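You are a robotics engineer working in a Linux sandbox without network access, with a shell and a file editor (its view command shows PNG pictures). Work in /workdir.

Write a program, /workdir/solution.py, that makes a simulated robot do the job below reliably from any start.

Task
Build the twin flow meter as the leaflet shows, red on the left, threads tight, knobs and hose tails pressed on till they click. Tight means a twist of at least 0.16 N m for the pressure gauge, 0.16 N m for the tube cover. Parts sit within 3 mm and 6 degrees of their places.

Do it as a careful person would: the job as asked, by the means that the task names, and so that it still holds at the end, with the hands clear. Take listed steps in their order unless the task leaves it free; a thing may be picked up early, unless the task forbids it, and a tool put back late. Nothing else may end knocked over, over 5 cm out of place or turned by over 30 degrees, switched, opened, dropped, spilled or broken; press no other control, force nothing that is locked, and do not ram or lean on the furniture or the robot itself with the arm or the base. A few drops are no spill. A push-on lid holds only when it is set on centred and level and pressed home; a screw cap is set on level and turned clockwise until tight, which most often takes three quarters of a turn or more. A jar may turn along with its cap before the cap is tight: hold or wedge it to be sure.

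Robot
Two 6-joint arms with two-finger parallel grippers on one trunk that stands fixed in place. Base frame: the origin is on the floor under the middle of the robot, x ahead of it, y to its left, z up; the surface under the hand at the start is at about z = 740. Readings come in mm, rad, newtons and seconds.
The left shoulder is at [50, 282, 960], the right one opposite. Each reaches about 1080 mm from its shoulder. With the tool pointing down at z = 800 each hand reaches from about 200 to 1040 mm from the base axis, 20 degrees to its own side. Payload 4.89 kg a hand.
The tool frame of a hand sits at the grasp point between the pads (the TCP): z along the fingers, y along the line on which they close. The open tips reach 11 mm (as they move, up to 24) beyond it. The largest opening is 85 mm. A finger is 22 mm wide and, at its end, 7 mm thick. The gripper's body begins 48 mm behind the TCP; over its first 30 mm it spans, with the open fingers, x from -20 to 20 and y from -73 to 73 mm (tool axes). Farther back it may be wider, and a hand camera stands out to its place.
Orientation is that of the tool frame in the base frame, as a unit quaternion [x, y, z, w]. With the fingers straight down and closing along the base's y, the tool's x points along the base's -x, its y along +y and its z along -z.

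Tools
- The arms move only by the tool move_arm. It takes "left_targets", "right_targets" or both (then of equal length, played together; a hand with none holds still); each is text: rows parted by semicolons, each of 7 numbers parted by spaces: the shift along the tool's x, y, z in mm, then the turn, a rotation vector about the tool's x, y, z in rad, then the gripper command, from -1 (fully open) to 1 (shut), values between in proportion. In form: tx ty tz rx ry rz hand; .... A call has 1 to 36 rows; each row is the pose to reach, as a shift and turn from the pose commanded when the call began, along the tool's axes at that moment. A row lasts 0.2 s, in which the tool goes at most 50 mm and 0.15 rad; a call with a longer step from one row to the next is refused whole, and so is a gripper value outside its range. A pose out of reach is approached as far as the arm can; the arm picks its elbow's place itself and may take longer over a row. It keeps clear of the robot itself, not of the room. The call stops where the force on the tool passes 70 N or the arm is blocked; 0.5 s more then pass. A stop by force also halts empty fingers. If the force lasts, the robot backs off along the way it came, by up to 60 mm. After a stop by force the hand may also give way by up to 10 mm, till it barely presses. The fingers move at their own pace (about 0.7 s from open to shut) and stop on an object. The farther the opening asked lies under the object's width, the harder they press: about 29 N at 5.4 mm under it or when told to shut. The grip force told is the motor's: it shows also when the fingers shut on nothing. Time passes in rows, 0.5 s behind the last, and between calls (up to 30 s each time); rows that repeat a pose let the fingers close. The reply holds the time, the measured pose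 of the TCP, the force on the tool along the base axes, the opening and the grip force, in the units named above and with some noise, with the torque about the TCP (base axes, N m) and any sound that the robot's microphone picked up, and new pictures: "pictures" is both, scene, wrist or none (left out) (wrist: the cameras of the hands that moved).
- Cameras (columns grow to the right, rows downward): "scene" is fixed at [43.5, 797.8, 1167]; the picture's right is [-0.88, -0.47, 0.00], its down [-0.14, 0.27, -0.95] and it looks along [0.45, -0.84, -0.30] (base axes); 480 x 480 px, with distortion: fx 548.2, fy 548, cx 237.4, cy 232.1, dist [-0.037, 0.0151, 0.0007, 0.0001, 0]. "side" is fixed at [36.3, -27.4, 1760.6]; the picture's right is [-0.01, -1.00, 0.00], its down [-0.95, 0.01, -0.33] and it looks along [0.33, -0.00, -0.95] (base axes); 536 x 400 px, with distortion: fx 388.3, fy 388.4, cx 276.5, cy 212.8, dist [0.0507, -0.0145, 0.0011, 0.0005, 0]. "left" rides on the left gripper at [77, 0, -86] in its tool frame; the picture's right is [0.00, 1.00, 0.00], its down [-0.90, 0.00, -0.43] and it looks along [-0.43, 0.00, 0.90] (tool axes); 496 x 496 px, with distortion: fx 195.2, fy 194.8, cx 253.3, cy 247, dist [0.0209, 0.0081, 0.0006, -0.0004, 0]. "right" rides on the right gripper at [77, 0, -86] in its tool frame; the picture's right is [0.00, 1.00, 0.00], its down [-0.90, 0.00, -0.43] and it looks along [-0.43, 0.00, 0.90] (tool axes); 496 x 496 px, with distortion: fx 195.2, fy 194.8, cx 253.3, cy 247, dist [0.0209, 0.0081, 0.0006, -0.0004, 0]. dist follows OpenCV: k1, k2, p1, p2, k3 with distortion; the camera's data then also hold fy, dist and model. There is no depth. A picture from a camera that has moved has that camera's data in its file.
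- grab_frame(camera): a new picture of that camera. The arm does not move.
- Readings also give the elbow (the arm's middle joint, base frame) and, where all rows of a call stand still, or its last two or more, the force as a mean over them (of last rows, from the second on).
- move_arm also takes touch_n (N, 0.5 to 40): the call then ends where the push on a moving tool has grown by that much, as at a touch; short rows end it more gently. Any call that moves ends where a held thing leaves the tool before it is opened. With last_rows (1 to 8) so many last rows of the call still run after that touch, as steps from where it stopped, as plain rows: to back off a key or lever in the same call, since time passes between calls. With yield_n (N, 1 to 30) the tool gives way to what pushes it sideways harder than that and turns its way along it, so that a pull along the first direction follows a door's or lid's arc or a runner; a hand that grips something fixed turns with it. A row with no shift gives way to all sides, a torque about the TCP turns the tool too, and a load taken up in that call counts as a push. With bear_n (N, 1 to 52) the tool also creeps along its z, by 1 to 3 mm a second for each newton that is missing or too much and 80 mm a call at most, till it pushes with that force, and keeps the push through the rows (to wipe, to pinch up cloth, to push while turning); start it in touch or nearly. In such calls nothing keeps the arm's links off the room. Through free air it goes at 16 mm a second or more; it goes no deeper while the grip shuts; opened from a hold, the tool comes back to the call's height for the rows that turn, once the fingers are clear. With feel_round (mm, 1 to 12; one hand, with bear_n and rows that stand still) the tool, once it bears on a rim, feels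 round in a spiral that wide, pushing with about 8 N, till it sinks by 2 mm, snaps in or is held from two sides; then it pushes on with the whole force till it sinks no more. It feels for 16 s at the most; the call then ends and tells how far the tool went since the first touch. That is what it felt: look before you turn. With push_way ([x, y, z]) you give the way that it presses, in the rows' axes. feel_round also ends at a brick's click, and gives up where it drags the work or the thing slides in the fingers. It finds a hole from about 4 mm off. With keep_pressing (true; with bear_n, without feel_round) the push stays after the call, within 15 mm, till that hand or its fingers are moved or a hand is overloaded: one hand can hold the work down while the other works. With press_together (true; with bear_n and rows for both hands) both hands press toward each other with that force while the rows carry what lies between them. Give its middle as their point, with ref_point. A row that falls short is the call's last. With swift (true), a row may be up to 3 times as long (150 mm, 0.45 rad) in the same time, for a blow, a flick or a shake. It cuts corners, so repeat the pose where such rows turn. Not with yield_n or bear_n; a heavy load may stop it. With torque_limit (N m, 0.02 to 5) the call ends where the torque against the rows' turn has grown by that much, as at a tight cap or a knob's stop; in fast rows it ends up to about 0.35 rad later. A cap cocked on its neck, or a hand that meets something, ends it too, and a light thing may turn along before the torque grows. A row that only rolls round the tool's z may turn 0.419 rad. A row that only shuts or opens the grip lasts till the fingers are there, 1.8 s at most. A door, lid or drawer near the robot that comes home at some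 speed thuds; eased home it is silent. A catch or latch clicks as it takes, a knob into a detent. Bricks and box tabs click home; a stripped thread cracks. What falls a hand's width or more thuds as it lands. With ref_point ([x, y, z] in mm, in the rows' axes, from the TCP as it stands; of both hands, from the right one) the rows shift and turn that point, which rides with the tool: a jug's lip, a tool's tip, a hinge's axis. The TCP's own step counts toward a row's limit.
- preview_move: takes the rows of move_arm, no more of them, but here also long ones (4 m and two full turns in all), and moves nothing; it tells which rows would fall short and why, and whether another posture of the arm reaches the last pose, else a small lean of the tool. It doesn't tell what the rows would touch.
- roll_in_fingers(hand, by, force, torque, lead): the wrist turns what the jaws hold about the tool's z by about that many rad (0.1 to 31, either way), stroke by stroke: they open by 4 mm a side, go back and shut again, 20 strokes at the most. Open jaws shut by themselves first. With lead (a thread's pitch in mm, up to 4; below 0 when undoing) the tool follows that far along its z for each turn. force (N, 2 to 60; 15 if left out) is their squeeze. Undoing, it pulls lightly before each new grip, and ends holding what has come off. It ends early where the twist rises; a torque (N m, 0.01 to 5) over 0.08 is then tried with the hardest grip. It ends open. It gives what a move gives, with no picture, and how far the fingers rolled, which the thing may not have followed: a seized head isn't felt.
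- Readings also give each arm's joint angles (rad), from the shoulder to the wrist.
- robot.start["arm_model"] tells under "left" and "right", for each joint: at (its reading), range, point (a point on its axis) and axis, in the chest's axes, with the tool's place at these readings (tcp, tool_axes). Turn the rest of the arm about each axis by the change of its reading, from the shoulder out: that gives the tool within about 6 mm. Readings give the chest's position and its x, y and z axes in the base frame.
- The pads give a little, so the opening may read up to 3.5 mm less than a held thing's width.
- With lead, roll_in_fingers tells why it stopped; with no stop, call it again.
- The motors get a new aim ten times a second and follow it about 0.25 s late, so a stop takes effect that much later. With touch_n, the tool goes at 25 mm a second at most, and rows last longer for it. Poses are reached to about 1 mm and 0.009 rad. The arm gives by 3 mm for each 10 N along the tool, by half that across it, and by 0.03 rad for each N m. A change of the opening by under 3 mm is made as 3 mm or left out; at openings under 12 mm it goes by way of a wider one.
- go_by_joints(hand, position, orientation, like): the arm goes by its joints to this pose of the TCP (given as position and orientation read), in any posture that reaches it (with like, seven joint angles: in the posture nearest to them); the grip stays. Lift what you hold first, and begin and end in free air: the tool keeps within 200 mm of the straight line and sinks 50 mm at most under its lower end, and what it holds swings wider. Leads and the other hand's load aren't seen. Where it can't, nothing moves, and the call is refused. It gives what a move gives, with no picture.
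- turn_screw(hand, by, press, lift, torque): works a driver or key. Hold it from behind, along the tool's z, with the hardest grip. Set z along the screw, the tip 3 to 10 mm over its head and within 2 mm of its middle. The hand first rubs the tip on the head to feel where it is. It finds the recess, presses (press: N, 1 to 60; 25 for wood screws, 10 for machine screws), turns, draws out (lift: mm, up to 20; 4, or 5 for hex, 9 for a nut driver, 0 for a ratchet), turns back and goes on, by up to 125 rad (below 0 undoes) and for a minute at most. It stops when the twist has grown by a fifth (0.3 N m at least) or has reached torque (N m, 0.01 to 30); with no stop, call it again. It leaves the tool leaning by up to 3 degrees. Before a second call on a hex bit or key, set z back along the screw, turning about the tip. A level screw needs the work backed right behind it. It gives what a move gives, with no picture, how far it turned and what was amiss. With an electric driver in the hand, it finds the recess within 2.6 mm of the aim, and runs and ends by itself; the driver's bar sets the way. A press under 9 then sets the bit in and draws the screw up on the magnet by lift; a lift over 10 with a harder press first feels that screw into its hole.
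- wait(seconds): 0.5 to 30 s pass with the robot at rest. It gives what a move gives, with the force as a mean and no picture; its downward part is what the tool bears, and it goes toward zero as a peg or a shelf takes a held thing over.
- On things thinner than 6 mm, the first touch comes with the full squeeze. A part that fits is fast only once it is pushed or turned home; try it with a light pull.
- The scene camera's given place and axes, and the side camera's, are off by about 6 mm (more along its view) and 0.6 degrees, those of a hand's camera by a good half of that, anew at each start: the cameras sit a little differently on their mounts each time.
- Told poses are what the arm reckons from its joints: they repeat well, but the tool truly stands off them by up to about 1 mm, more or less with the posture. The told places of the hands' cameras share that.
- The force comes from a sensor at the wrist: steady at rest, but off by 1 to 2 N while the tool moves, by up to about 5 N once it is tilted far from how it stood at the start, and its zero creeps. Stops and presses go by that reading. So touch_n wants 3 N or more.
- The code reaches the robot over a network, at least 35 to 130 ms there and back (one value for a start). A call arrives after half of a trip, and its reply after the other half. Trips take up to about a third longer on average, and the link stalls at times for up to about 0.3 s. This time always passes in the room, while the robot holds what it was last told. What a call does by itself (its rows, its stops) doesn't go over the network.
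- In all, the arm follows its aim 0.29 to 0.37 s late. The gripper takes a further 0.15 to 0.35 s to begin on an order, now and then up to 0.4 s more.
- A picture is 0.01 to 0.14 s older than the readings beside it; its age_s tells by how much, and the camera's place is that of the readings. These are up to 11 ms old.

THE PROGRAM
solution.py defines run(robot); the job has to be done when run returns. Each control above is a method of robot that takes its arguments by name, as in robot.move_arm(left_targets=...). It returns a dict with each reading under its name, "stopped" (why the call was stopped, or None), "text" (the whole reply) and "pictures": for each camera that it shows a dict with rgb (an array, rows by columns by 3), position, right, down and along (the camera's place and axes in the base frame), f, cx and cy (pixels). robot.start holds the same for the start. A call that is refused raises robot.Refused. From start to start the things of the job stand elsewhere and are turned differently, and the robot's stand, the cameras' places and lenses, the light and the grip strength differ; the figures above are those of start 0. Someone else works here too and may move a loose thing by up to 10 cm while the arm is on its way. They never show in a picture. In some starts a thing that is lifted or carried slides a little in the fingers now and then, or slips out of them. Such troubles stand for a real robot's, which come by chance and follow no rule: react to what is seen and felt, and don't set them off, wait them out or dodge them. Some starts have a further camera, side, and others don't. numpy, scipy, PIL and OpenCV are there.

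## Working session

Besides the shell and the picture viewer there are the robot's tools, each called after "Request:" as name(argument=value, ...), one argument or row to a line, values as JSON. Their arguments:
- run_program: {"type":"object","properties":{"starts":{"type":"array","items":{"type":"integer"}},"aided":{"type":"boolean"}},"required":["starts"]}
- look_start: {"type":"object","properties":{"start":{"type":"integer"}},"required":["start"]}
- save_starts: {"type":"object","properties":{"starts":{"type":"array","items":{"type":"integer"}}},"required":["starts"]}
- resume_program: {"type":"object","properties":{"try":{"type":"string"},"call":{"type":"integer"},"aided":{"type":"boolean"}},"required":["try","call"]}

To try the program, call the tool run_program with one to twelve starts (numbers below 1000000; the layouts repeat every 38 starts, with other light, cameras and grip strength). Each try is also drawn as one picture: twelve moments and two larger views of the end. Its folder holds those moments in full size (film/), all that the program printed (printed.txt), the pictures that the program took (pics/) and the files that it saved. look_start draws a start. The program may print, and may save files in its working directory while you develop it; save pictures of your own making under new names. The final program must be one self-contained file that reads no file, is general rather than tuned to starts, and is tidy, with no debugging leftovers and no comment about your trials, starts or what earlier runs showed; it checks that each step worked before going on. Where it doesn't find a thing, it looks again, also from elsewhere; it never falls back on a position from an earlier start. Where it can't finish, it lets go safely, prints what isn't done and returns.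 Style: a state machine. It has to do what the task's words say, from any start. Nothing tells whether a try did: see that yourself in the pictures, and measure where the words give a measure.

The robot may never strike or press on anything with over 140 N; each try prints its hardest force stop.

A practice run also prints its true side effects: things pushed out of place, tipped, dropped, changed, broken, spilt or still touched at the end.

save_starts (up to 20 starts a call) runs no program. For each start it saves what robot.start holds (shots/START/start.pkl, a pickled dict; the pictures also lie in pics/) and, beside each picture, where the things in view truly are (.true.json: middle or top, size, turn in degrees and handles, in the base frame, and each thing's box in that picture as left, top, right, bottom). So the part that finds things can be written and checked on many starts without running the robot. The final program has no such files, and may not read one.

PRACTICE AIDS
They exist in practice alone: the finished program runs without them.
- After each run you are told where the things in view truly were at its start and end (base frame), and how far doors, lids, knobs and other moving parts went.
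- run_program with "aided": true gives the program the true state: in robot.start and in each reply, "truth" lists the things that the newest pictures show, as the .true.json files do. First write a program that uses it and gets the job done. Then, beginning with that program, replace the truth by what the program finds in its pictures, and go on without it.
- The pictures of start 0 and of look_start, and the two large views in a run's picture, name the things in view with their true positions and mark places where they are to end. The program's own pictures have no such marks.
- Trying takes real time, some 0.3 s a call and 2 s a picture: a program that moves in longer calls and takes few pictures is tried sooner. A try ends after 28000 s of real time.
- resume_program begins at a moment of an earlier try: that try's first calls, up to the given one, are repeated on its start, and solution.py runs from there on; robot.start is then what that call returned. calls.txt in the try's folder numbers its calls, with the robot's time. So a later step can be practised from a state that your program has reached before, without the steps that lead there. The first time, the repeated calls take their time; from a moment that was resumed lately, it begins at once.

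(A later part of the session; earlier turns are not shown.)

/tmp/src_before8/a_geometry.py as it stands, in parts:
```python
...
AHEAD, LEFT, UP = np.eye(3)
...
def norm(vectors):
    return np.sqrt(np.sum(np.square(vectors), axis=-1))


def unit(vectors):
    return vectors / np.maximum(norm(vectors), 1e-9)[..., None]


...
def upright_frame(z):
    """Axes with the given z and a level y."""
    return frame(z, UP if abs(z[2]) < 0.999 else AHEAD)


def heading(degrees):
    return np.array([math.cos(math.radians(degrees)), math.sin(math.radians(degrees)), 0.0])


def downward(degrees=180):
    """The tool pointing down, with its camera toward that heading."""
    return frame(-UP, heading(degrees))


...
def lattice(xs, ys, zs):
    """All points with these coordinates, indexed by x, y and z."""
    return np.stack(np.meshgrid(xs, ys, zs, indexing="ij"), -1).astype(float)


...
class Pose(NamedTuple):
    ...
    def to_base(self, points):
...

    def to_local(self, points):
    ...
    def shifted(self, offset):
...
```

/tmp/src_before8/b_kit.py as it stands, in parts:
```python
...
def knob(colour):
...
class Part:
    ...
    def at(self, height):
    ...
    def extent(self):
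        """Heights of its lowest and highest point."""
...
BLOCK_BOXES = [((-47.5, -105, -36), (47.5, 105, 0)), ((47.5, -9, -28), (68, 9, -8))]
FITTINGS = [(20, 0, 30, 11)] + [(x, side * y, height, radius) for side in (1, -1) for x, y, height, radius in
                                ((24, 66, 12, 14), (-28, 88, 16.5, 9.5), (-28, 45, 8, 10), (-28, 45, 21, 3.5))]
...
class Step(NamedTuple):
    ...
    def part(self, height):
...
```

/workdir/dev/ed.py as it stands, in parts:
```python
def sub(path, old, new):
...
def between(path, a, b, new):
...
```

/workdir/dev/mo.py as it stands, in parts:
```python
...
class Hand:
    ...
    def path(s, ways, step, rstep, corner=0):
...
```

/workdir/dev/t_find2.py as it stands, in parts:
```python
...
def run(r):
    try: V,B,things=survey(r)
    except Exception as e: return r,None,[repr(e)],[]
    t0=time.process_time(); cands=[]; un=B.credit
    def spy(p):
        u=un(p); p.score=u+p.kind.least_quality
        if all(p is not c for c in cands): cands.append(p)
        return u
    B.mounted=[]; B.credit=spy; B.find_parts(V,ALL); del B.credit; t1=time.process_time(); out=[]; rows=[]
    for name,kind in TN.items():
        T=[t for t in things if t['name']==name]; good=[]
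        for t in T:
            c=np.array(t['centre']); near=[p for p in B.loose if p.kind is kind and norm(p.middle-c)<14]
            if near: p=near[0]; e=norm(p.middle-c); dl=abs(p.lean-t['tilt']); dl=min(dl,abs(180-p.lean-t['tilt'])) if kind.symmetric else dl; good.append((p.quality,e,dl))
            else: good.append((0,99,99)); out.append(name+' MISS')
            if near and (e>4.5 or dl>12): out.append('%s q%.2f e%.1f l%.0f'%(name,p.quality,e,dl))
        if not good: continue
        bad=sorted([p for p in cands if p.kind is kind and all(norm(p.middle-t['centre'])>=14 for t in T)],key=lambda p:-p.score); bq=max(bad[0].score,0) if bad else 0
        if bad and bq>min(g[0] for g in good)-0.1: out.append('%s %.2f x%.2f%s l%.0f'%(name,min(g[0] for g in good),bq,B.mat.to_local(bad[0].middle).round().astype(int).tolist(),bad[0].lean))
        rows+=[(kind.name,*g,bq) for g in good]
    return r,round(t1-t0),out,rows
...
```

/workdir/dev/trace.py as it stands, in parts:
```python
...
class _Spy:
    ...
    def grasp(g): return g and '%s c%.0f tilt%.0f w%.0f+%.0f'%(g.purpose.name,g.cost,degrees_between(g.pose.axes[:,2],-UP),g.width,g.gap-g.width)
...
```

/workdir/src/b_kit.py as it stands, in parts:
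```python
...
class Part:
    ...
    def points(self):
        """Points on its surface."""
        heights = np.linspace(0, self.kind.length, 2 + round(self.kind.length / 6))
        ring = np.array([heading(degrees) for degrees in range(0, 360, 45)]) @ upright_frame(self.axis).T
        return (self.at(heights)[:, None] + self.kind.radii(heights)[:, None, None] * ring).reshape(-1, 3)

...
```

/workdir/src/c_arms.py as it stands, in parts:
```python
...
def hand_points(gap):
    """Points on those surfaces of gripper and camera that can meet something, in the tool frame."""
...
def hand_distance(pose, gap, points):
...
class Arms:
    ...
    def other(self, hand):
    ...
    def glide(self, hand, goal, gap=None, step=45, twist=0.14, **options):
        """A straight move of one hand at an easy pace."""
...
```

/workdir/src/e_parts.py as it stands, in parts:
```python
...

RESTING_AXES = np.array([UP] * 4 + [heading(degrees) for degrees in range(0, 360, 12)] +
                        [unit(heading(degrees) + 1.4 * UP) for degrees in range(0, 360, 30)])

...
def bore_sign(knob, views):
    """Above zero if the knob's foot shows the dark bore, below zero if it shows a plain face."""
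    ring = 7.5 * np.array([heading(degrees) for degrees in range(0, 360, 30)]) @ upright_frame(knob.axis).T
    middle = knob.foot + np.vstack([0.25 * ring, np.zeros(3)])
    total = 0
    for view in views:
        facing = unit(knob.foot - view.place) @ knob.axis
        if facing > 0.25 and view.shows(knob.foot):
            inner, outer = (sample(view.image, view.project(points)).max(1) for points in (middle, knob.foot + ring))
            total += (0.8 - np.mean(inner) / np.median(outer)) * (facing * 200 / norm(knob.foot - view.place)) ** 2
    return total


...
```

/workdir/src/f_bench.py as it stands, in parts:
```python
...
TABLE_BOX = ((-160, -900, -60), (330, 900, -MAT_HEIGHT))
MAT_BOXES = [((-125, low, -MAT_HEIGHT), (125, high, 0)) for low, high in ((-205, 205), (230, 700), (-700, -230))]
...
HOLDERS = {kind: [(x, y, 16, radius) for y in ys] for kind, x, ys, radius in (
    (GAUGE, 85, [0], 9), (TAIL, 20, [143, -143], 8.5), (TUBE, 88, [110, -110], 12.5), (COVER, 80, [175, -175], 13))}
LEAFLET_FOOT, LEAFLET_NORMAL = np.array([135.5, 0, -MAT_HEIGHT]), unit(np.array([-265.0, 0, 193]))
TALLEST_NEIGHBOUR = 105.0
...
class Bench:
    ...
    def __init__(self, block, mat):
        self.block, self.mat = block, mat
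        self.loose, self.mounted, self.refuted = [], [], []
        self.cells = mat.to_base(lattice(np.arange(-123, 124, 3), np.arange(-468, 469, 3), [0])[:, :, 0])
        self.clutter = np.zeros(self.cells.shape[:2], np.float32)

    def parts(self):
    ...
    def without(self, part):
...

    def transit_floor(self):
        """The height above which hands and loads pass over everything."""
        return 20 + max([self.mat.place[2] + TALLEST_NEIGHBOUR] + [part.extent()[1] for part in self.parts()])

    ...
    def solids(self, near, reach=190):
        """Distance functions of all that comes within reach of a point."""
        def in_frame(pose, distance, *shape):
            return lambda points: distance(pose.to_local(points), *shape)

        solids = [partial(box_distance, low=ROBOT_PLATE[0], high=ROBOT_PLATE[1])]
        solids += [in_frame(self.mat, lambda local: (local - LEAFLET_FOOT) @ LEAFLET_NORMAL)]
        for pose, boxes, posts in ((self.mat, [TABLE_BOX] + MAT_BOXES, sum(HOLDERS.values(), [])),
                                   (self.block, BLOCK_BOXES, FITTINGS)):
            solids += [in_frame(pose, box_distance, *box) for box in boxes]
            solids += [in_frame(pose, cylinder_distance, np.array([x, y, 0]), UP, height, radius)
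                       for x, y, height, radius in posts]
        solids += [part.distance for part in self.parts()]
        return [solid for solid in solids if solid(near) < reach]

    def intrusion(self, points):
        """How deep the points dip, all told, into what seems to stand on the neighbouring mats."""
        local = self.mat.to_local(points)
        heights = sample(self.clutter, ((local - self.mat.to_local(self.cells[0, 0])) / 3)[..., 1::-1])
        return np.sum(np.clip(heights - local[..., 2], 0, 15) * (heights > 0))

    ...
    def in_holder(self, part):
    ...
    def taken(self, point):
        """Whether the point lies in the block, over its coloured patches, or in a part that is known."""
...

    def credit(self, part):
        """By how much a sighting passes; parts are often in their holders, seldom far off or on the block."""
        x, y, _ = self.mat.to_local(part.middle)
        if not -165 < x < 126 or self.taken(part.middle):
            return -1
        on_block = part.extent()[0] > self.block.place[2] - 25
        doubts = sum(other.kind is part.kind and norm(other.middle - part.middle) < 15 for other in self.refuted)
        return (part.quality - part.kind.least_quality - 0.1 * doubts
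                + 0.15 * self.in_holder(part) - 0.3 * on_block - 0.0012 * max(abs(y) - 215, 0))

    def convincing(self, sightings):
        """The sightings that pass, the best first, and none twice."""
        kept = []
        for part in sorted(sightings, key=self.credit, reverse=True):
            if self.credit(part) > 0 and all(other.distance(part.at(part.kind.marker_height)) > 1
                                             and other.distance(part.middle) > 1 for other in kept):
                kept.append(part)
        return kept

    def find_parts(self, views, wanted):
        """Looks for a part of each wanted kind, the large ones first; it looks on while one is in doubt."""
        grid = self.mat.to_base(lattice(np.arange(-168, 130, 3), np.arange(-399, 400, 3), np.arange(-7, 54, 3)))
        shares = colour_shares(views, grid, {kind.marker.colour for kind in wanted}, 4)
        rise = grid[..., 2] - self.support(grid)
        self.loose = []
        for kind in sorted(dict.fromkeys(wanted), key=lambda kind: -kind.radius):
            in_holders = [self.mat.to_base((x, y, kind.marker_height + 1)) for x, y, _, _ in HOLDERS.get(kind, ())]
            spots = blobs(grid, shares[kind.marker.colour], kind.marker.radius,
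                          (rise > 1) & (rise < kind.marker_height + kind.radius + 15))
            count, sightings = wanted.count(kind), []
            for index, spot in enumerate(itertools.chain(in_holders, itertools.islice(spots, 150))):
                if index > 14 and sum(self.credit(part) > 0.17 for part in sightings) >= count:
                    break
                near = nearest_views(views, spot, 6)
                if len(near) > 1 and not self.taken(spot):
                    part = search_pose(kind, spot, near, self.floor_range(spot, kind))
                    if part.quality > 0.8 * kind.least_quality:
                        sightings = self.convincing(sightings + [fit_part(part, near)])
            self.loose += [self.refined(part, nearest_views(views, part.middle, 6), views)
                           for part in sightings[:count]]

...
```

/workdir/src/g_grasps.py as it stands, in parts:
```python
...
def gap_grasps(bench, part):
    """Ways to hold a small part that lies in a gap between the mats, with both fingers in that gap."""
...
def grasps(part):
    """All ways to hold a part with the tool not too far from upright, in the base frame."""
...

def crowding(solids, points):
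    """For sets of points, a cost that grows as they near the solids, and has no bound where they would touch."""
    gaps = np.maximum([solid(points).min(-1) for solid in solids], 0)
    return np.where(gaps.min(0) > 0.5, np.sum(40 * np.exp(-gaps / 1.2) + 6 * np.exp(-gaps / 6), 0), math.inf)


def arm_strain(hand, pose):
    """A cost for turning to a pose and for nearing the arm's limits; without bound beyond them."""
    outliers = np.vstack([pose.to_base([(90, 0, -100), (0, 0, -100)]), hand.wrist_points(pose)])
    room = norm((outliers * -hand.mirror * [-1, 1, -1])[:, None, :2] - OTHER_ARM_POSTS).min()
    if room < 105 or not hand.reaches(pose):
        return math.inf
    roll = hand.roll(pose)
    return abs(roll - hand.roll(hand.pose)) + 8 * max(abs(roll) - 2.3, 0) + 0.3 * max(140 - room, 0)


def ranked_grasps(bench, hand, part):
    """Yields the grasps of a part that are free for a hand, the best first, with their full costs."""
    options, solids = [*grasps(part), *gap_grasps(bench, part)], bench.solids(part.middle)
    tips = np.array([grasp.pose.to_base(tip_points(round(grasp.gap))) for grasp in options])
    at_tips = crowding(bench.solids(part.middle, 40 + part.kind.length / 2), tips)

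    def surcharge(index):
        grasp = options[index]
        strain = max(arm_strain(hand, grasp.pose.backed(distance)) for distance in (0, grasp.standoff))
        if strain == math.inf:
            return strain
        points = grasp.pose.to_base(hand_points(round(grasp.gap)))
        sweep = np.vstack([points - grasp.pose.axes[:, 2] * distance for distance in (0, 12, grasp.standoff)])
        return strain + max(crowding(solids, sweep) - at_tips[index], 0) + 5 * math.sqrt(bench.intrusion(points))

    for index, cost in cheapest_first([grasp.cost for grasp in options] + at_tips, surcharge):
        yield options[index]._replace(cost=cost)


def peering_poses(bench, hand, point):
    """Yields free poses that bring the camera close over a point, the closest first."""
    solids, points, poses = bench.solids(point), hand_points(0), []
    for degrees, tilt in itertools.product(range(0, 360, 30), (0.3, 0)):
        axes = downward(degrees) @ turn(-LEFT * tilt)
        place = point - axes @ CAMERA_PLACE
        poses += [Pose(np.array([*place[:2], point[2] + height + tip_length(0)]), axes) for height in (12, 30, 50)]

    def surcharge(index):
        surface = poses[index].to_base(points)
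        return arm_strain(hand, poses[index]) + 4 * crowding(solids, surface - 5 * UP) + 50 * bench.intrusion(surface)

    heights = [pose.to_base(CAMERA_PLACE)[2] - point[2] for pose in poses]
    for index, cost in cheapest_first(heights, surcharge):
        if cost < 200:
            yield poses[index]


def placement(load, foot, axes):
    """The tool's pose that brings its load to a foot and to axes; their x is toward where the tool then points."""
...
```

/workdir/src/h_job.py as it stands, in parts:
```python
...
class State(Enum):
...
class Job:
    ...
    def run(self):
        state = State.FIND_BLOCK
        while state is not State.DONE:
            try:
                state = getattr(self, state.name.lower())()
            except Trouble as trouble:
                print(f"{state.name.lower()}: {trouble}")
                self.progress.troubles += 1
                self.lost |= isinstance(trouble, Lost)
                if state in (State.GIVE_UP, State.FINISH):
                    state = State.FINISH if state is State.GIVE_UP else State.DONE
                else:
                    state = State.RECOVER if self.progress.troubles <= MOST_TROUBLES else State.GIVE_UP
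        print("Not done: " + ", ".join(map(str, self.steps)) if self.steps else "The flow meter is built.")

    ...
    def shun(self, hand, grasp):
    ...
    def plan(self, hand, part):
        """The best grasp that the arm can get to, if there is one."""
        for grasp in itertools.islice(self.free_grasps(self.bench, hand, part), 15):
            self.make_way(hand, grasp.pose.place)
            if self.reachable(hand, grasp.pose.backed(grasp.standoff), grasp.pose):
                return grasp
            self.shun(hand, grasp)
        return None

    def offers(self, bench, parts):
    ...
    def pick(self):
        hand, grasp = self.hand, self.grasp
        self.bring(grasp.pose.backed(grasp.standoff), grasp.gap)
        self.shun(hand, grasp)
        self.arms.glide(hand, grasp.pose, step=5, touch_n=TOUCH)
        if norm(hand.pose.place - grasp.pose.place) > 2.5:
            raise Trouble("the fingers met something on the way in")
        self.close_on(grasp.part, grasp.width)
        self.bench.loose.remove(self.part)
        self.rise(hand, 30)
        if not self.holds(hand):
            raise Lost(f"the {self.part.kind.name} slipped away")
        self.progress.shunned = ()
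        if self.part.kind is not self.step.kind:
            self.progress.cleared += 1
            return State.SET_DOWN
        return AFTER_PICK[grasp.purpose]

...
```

View /tmp/s.png

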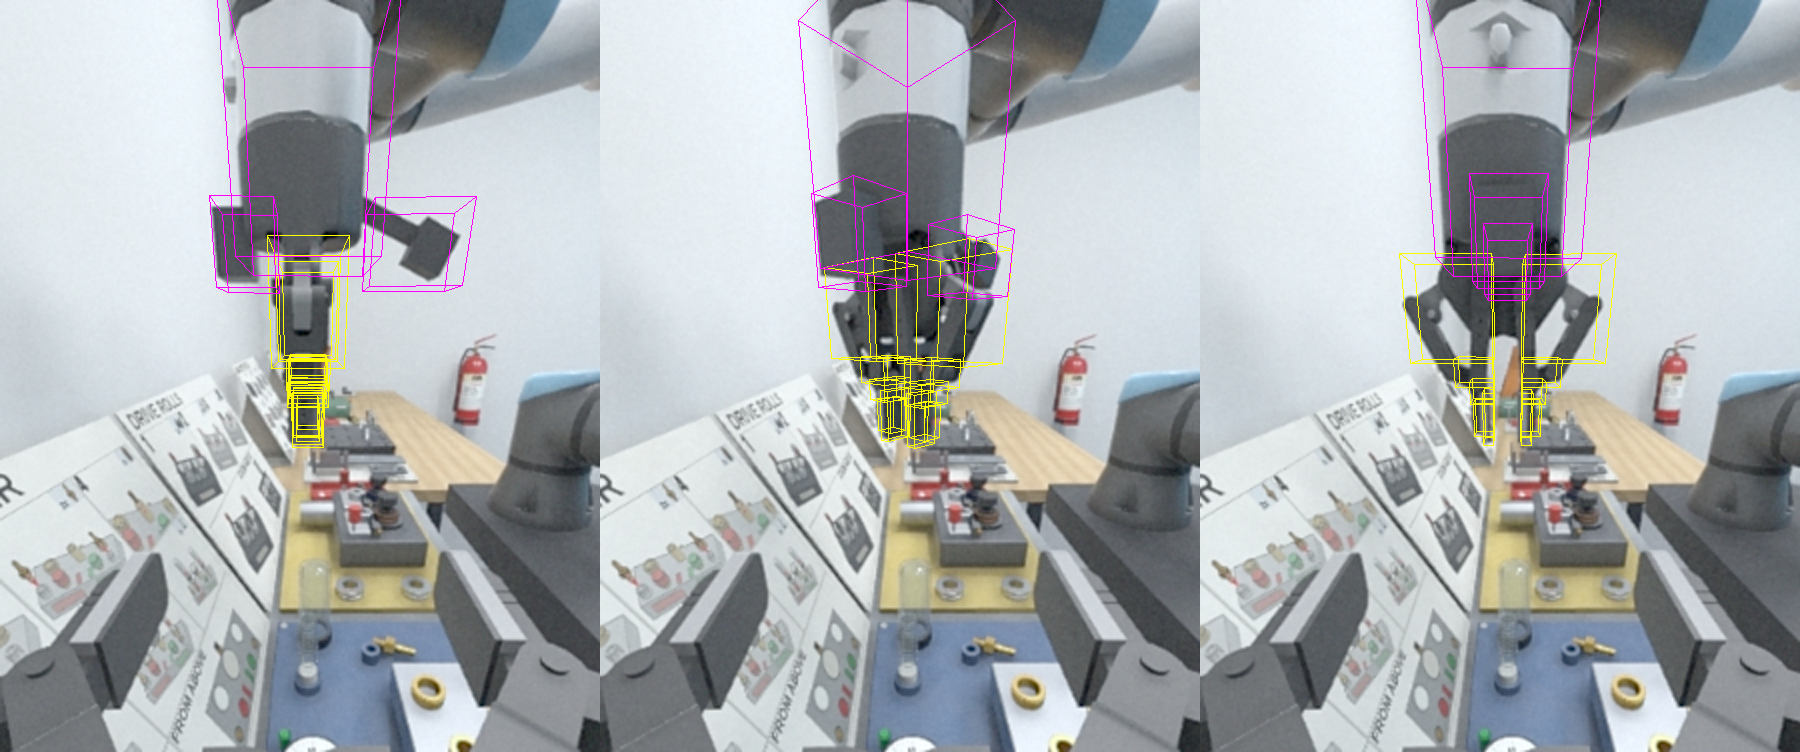

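```bash
cd /workdir && export OMP_NUM_THREADS=1 OPENBLAS_NUM_THREADS=1 && python3 - <<'E'
import sys; sys.path.insert(0,'dev')
from ed import *
sub('a_geometry.py','''def downward(degrees=180):''','''def circle(count):
    return np.array([heading(360 * index / count) for index in range(count)])


def downward(degrees=180):''')
sub('b_kit.py','ring = np.array([heading(degrees) for degrees in range(0, 360, 45)]) @ upright_frame(self.axis).T','ring = circle(8) @ upright_frame(self.axis).T')
sub('e_parts.py','ring = 7.5 * np.array([heading(degrees) for degrees in range(0, 360, 30)]) @ upright_frame(knob.axis).T','ring = 7.5 * circle(12) @ upright_frame(knob.axis).T')
sub('e_parts.py','''RESTING_AXES = np.array([UP] * 4 + [heading(degrees) for degrees in range(0, 360, 12)] +
                        [unit(heading(degrees) + 1.4 * UP) for degrees in range(0, 360, 30)])''','''RESTING_AXES = np.vstack([[UP] * 4, circle(30), unit(circle(12) + 1.4 * UP)])''')
sub('f_bench.py','''LEAFLET_FOOT,''','''HOLDER_POSTS = sum(HOLDERS.values(), [])
LEAFLET_FOOT,''')
sub('f_bench.py','''        for pose, boxes, posts in ((self.mat, [TABLE_BOX] + MAT_BOXES, sum(HOLDERS.values(), [])),
                                   (self.block, BLOCK_BOXES, FITTINGS)):''','''        for pose, boxes, posts in ((self.mat, [TABLE_BOX] + MAT_BOXES, HOLDER_POSTS), (self.block, BLOCK_BOXES, FITTINGS)):''')
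sub('f_bench.py','''    def intrusion(self, points):''','''    def prongs(self):
        """Points on parts, posts and the block's corners, any of which could poke into a flat side of a hand."""
        rims = [pose.to_base((x, y, height * share) + radius * circle(12)) for share in (0.5, 1)
                for pose, posts in ((self.mat, HOLDER_POSTS), (self.block, FITTINGS)) for x, y, height, radius in posts]
        xs, ys, zs = zip(*BLOCK_BOXES[0])
        corners = self.block.to_base(lattice(xs, ys, np.linspace(*zs, 7)).reshape(-1, 3))
        return np.vstack([corners, *rims, *(part.points() for part in self.parts())])

    def intrusion(self, points):''')
between('g_grasps.py','def crowding(solids','def arm_strain','''def closeness(room):
    """A cost that grows as the room shrinks, and has no bound where there is none."""
    room = np.maximum(room, 0)
    return np.where(room > 0.5, 40 * np.exp(-room / 1.2) + 6 * np.exp(-room / 6), math.inf)


def crowding(solids, points):
    """For sets of points, the cost of their closeness to the solids."""
    return closeness([solid(points).min(-1) for solid in solids]).sum(0)


def poking(prongs, pose, *gaps):
    """The cost of the prongs' closeness to a hand at these openings."""
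    return closeness(min(hand_distance(pose, gap, prongs).min() for gap in gaps))


''')
sub('g_grasps.py','''    options, solids = [*grasps(part), *gap_grasps(bench, part)], bench.solids(part.middle)
''','''    options = [*grasps(part), *gap_grasps(bench, part)]
    solids, prongs = bench.solids(part.middle), bench.without(part).prongs()
''')
sub('g_grasps.py','''        if strain == math.inf:
            return strain
        points = grasp.pose.to_base(hand_points(round(grasp.gap)))
        sweep = np.vstack([points - grasp.pose.axes[:, 2] * distance for distance in (0, 12, grasp.standoff)])
        return strain + max(crowding(solids, sweep) - at_tips[index], 0) + 5 * math.sqrt(bench.intrusion(points))''','''        if strain == math.inf:
            return strain
        points = grasp.pose.to_base(hand_points(round(grasp.gap)))
        sweep = np.vstack([points - grasp.pose.axes[:, 2] * distance for distance in (0, 3, 15, grasp.standoff)])
        if (room := crowding(solids, sweep)) < math.inf:
            room = max(room, poking(prongs, grasp.pose, grasp.width, grasp.gap))
        return strain + max(room - at_tips[index], 0) + 5 * math.sqrt(bench.intrusion(points))''')
sub('g_grasps.py','''    solids, points, poses = bench.solids(point), hand_points(0), []''','''    solids, prongs, poses = bench.solids(point), bench.prongs(), []''')
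sub('g_grasps.py','''        surface = poses[index].to_base(points)
        return arm_strain(hand, poses[index]) + 4 * crowding(solids, surface - 5 * UP) + 50 * bench.intrusion(surface)''','''        lower = poses[index].shifted(-5 * UP)
        points = lower.to_base(hand_points(0))
        return (arm_strain(hand, lower) + 4 * max(crowding(solids, points), poking(prongs, lower, 0))
                + 50 * bench.intrusion(points + 5 * UP))''')
sub('g_grasps.py','''    def surcharge(index):
        pose = placement(hand.load, *targets[index][1:])
        strain = arm_strain(hand, pose)
        if strain == math.inf:
            return strain
        return strain + crowding(bench.solids(pose.place), pose.to_base(hand_points(round(hand.width + 8))) + 3 * UP)
''','''    prongs, gap = bench.prongs(), round(hand.width + 10)

    def surcharge(index):
        pose = placement(hand.load, *targets[index][1:]).shifted(3 * UP)
        strain = arm_strain(hand, pose)
        if strain == math.inf:
            return strain
        return strain + max(crowding(bench.solids(pose.place), pose.to_base(hand_points(gap))), poking(prongs, pose, gap))
''')
sub('h_job.py','''                self.lost |= isinstance(trouble, Lost)
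''','''                self.lost |= isinstance(trouble, Lost)
                if state in (State.INSPECT, State.PICK) and self.grasp:
                    self.shun(self.hand, self.grasp)
''')
sub('h_job.py','''            self.shun(hand, grasp)
            self.bench.refuted.append(part)
''','''            self.bench.refute(part)
''')
sub('h_job.py','''        self.shun(hand, grasp)
        self.arms.glide(hand, grasp.pose, step=5''','''        self.arms.glide(hand, grasp.pose, step=5''')
sub('f_bench.py','''    def transit_floor(self):''','''    def refute(self, part):
        self.loose.remove(part)
        self.refuted.append(part)

    def transit_floor(self):''')
between('f_bench.py','    def credit(self, part):','    def convincing(','''    def credit(self, part):
        """By how much a sighting passes.

        Parts are often in their holders or where they were last seen, and seldom far off or on the block.
        """
        x, y, _ = self.mat.to_local(part.middle)
        if not -165 < x < 126 or self.taken(part.middle):
            return -1
        on_block = part.extent()[0] > self.block.place[2] - 25
        known, doubts = (sum(other.kind is part.kind and norm(other.middle - part.middle) < 10 for other in others)
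                         for others in (self.last_seen, self.refuted))
        return (part.quality - part.kind.least_quality + 0.15 * (self.in_holder(part) or known) - 0.1 * doubts
                - 0.3 * on_block - 0.0012 * max(abs(y) - 215, 0))

''')
sub('f_bench.py','self.loose, self.mounted, self.refuted = [], [], []\n','self.loose, self.mounted, self.last_seen, self.refuted = [], [], [], []\n')
sub('f_bench.py','''        self.loose = []
        for kind in sorted''','''        self.last_seen, self.loose = self.loose, []
        for kind in sorted''')
sub('f_bench.py','''            in_holders = [self.mat.to_base((x, y, kind.marker_height + 1)) for x, y, _, _ in HOLDERS.get(kind, ())]
''','''            likely = [self.mat.to_base((x, y, kind.marker_height + 1)) for x, y, _, _ in HOLDERS.get(kind, ())]
            likely += [part.at(kind.marker_height) for part in self.last_seen if part.kind is kind]
''')
sub('f_bench.py','itertools.chain(in_holders, itertools','itertools.chain(likely, itertools')
sub('/workdir/dev/t_find2.py','B.mounted=[];','B.mounted=[]; B.loose=[];')
E
bash dev/build.sh; ls runs | grep -E '^01[3467]' | python3 -c "
import sys
d={}
for l in sys.stdin:
    l=l.strip(); d[int(l.split('start')[1])%38]=l
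print(' '.join(d[k] for k in sorted(d)))" > /tmp/lay.txt; cat /tmp/lay.txt; A=($(cat /tmp/lay.txt)); (python3 dev/t_choose.py ${A[@]:0:14} > /tmp/c1.txt 2>&1 &  python3 dev/t_choose.py ${A[@]:14} > /tmp/c2.txt 2>&1; wait); cat /tmp/c1.txt /tmp/c2.txt
```

```text
013_start43 017_start196 017_start198 017_start199 017_start200 017_start201 014_start89 017_start204 014_start92 017_start207 014_start94 014_start95 014_start96 014_start97 014_start98 014_start99 016_start176 017_start215 016_start178 016_start179 016_start180 017_start219 016_start182 016_start183 017_start222 016_start185 016_start186 016_start188 013_start75
013_start43 5 left red knob MOVE c53 t0; right tube cover PASS_ON c45 t15
017_start196 6 right hose tail PASS_ON c45 t0
017_start198 8 right green knob PASS_ON c46 t15; right hose tail NONE; filter MOVE c107 t30
017_start199 9 filter MOVE c157 t30
017_start200 10 left red float MOVE c81 t0
017_start201 11 right hose tail MOVE c71 t0
014_start89 13 
017_start204 14 right hose tail MOVE c74 t15; [clear tube cover 5 for 158]; filter MOVE c97 t30
014_start92 16 right green float SEAT c47 t10
017_start207 17 right green knob MOVE c53 t0; [clear tube cover 5 for inf]
014_start94 18 right hose tail MOVE c72 t0
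014_start95 19 right hose tail MOVE c73 t15
014_start96 20 left hose tail PASS_ON c47 t1; [clear flow tube 5 for 111]; right hose tail PASS_ON c83 t15; right tube cover PASS_ON c70 t3
014_start97 21 
014_start98 22 [clear tube cover 30 for inf]
014_start99 23 right hose tail PASS_ON c45 t0
016_start176 24 right hose tail MOVE c94 t15
017_start215 25 left red float MOVE c119 t30
016_start178 26 
016_start179 27 [clear flow tube 5 for 71]; left hose tail PASS_ON c45 t0; [clear flow tube 5 for 120]; right hose tail MOVE c88 t0; [clear tube cover 29 for inf]; right green float MOVE c101 t30; right tube cover MOVE c90 t42
016_start180 28 [clear flow tube 5 for 72]
017_start219 29 [clear flow tube 5 for 95]; [clear tube cover 5 for 117]; right green float MOVE c92 t40
016_start182 30 left hose tail MOVE c66 t15; [clear tube cover 5 for 72]
016_start183 31 left hose tail MOVE c62 t15; [clear tube cover 95 for inf]; right hose tail MOVE c92 t0
017_start222 32 right hose tail PASS_ON c65 t15; filter MOVE c64 t0
016_start185 33 right tube cover PASS_ON c55 t15
016_start186 34 right hose tail MOVE c65 t0; filter SEAT c52 t10
016_start188 36 left hose tail MOVE c71 t0; [clear tube cover 54 for inf]; right hose tail MOVE c87 t0
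013_start75 37 left hose tail MOVE c75 t15; right hose tail MOVE c93 t21; right green float SEAT c64 t10
```

```bash
cd /workdir && ls && wc -l src/*.py && cat /tmp/lay.txt && cat dev/t_choose.py
```

```text
Context 6: uint8 views, no slipped_load, blockers (obstacles), withdraw, peer() close look for lying filter. dev/surveys.py survey(run), dev/t_seat.py. Neighbours' things are the same in all layouts; clutter map finds them.
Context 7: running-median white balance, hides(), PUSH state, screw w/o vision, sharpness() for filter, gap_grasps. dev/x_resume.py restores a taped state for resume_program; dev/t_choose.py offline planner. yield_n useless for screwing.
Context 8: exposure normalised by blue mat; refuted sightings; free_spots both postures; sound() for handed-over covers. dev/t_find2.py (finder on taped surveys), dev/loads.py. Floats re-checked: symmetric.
dev
pics
runs
shots
solution.py
src
start0
  117 src/a_geometry.py
  181 src/b_kit.py
  250 src/c_arms.py
  250 src/d_views.py
  178 src/e_parts.py
  237 src/f_bench.py
  229 src/g_grasps.py
  611 src/h_job.py
 2053 total
013_start43 017_start196 017_start198 017_start199 017_start200 017_start201 014_start89 017_start204 014_start92 017_start207 014_start94 014_start95 014_start96 014_start97 014_start98 014_start99 016_start176 017_start215 016_start178 016_start179 016_start180 017_start219 016_start182 016_start183 017_start222 016_start185 016_start186 016_start188 013_start75
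"""offers / obstacles for every step of a taped layout, as if earlier steps were done"""
import sys,time; sys.path.insert(0,'/workdir/dev')
from surveys import *
class R: pass
def plan(run):
    V,b,things=survey(run); b.map_clutter(V); T=load(run); r=R(); r.start=T[0][2]; job=Job(r); job.bench=b; job.middle=b.mat.to_base((-40,0,36)); out=[]
    for st in STEPS:
        job.steps=STEPS[STEPS.index(st):]; t=time.time()
        for k in range(3):
            parts=[p for p in b.loose if p.kind is st.kind]; offers=job.offers(b,parts); cost=offers[0].cost if offers else math.inf
            ob=job.obstacles(parts,cost) if cost>EASY_GRASP else []
            if ob: out.append('[clear %s %.0f for %.0f]'%(ob[0].part.kind.name,ob[0].cost,cost)); b.loose.remove(ob[0].part); moved=ob[0].part; h=ob[0].hand; g=next(job.free_grasps(b,h,moved)); h.load=moved.held_in(g.pose); h.width=g.width; sp=min(free_spots(b,h,moved.middle),key=lambda s:s[0]); h.load=None; b.loose.append(Part(moved.kind,sp[1],sp[2][:,2])); continue
            break
        if offers:
            g=next(job.free_grasps(b,offers[0].hand,offers[0].part)); b.loose.remove(offers[0].part)
            if cost>45: out.append('%s %s c%.0f t%.0f'%(st,g.purpose.name,cost,degrees_between(g.pose.axes[:,2],-UP)))
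        else: out.append('%s NONE'%(st,))
        b.mounted.append(st.part(st.home))
    print(run,int(run.split('start')[1])%38,'; '.join(out),flush=True)
for run in sys.argv[1:]: plan(run)
```

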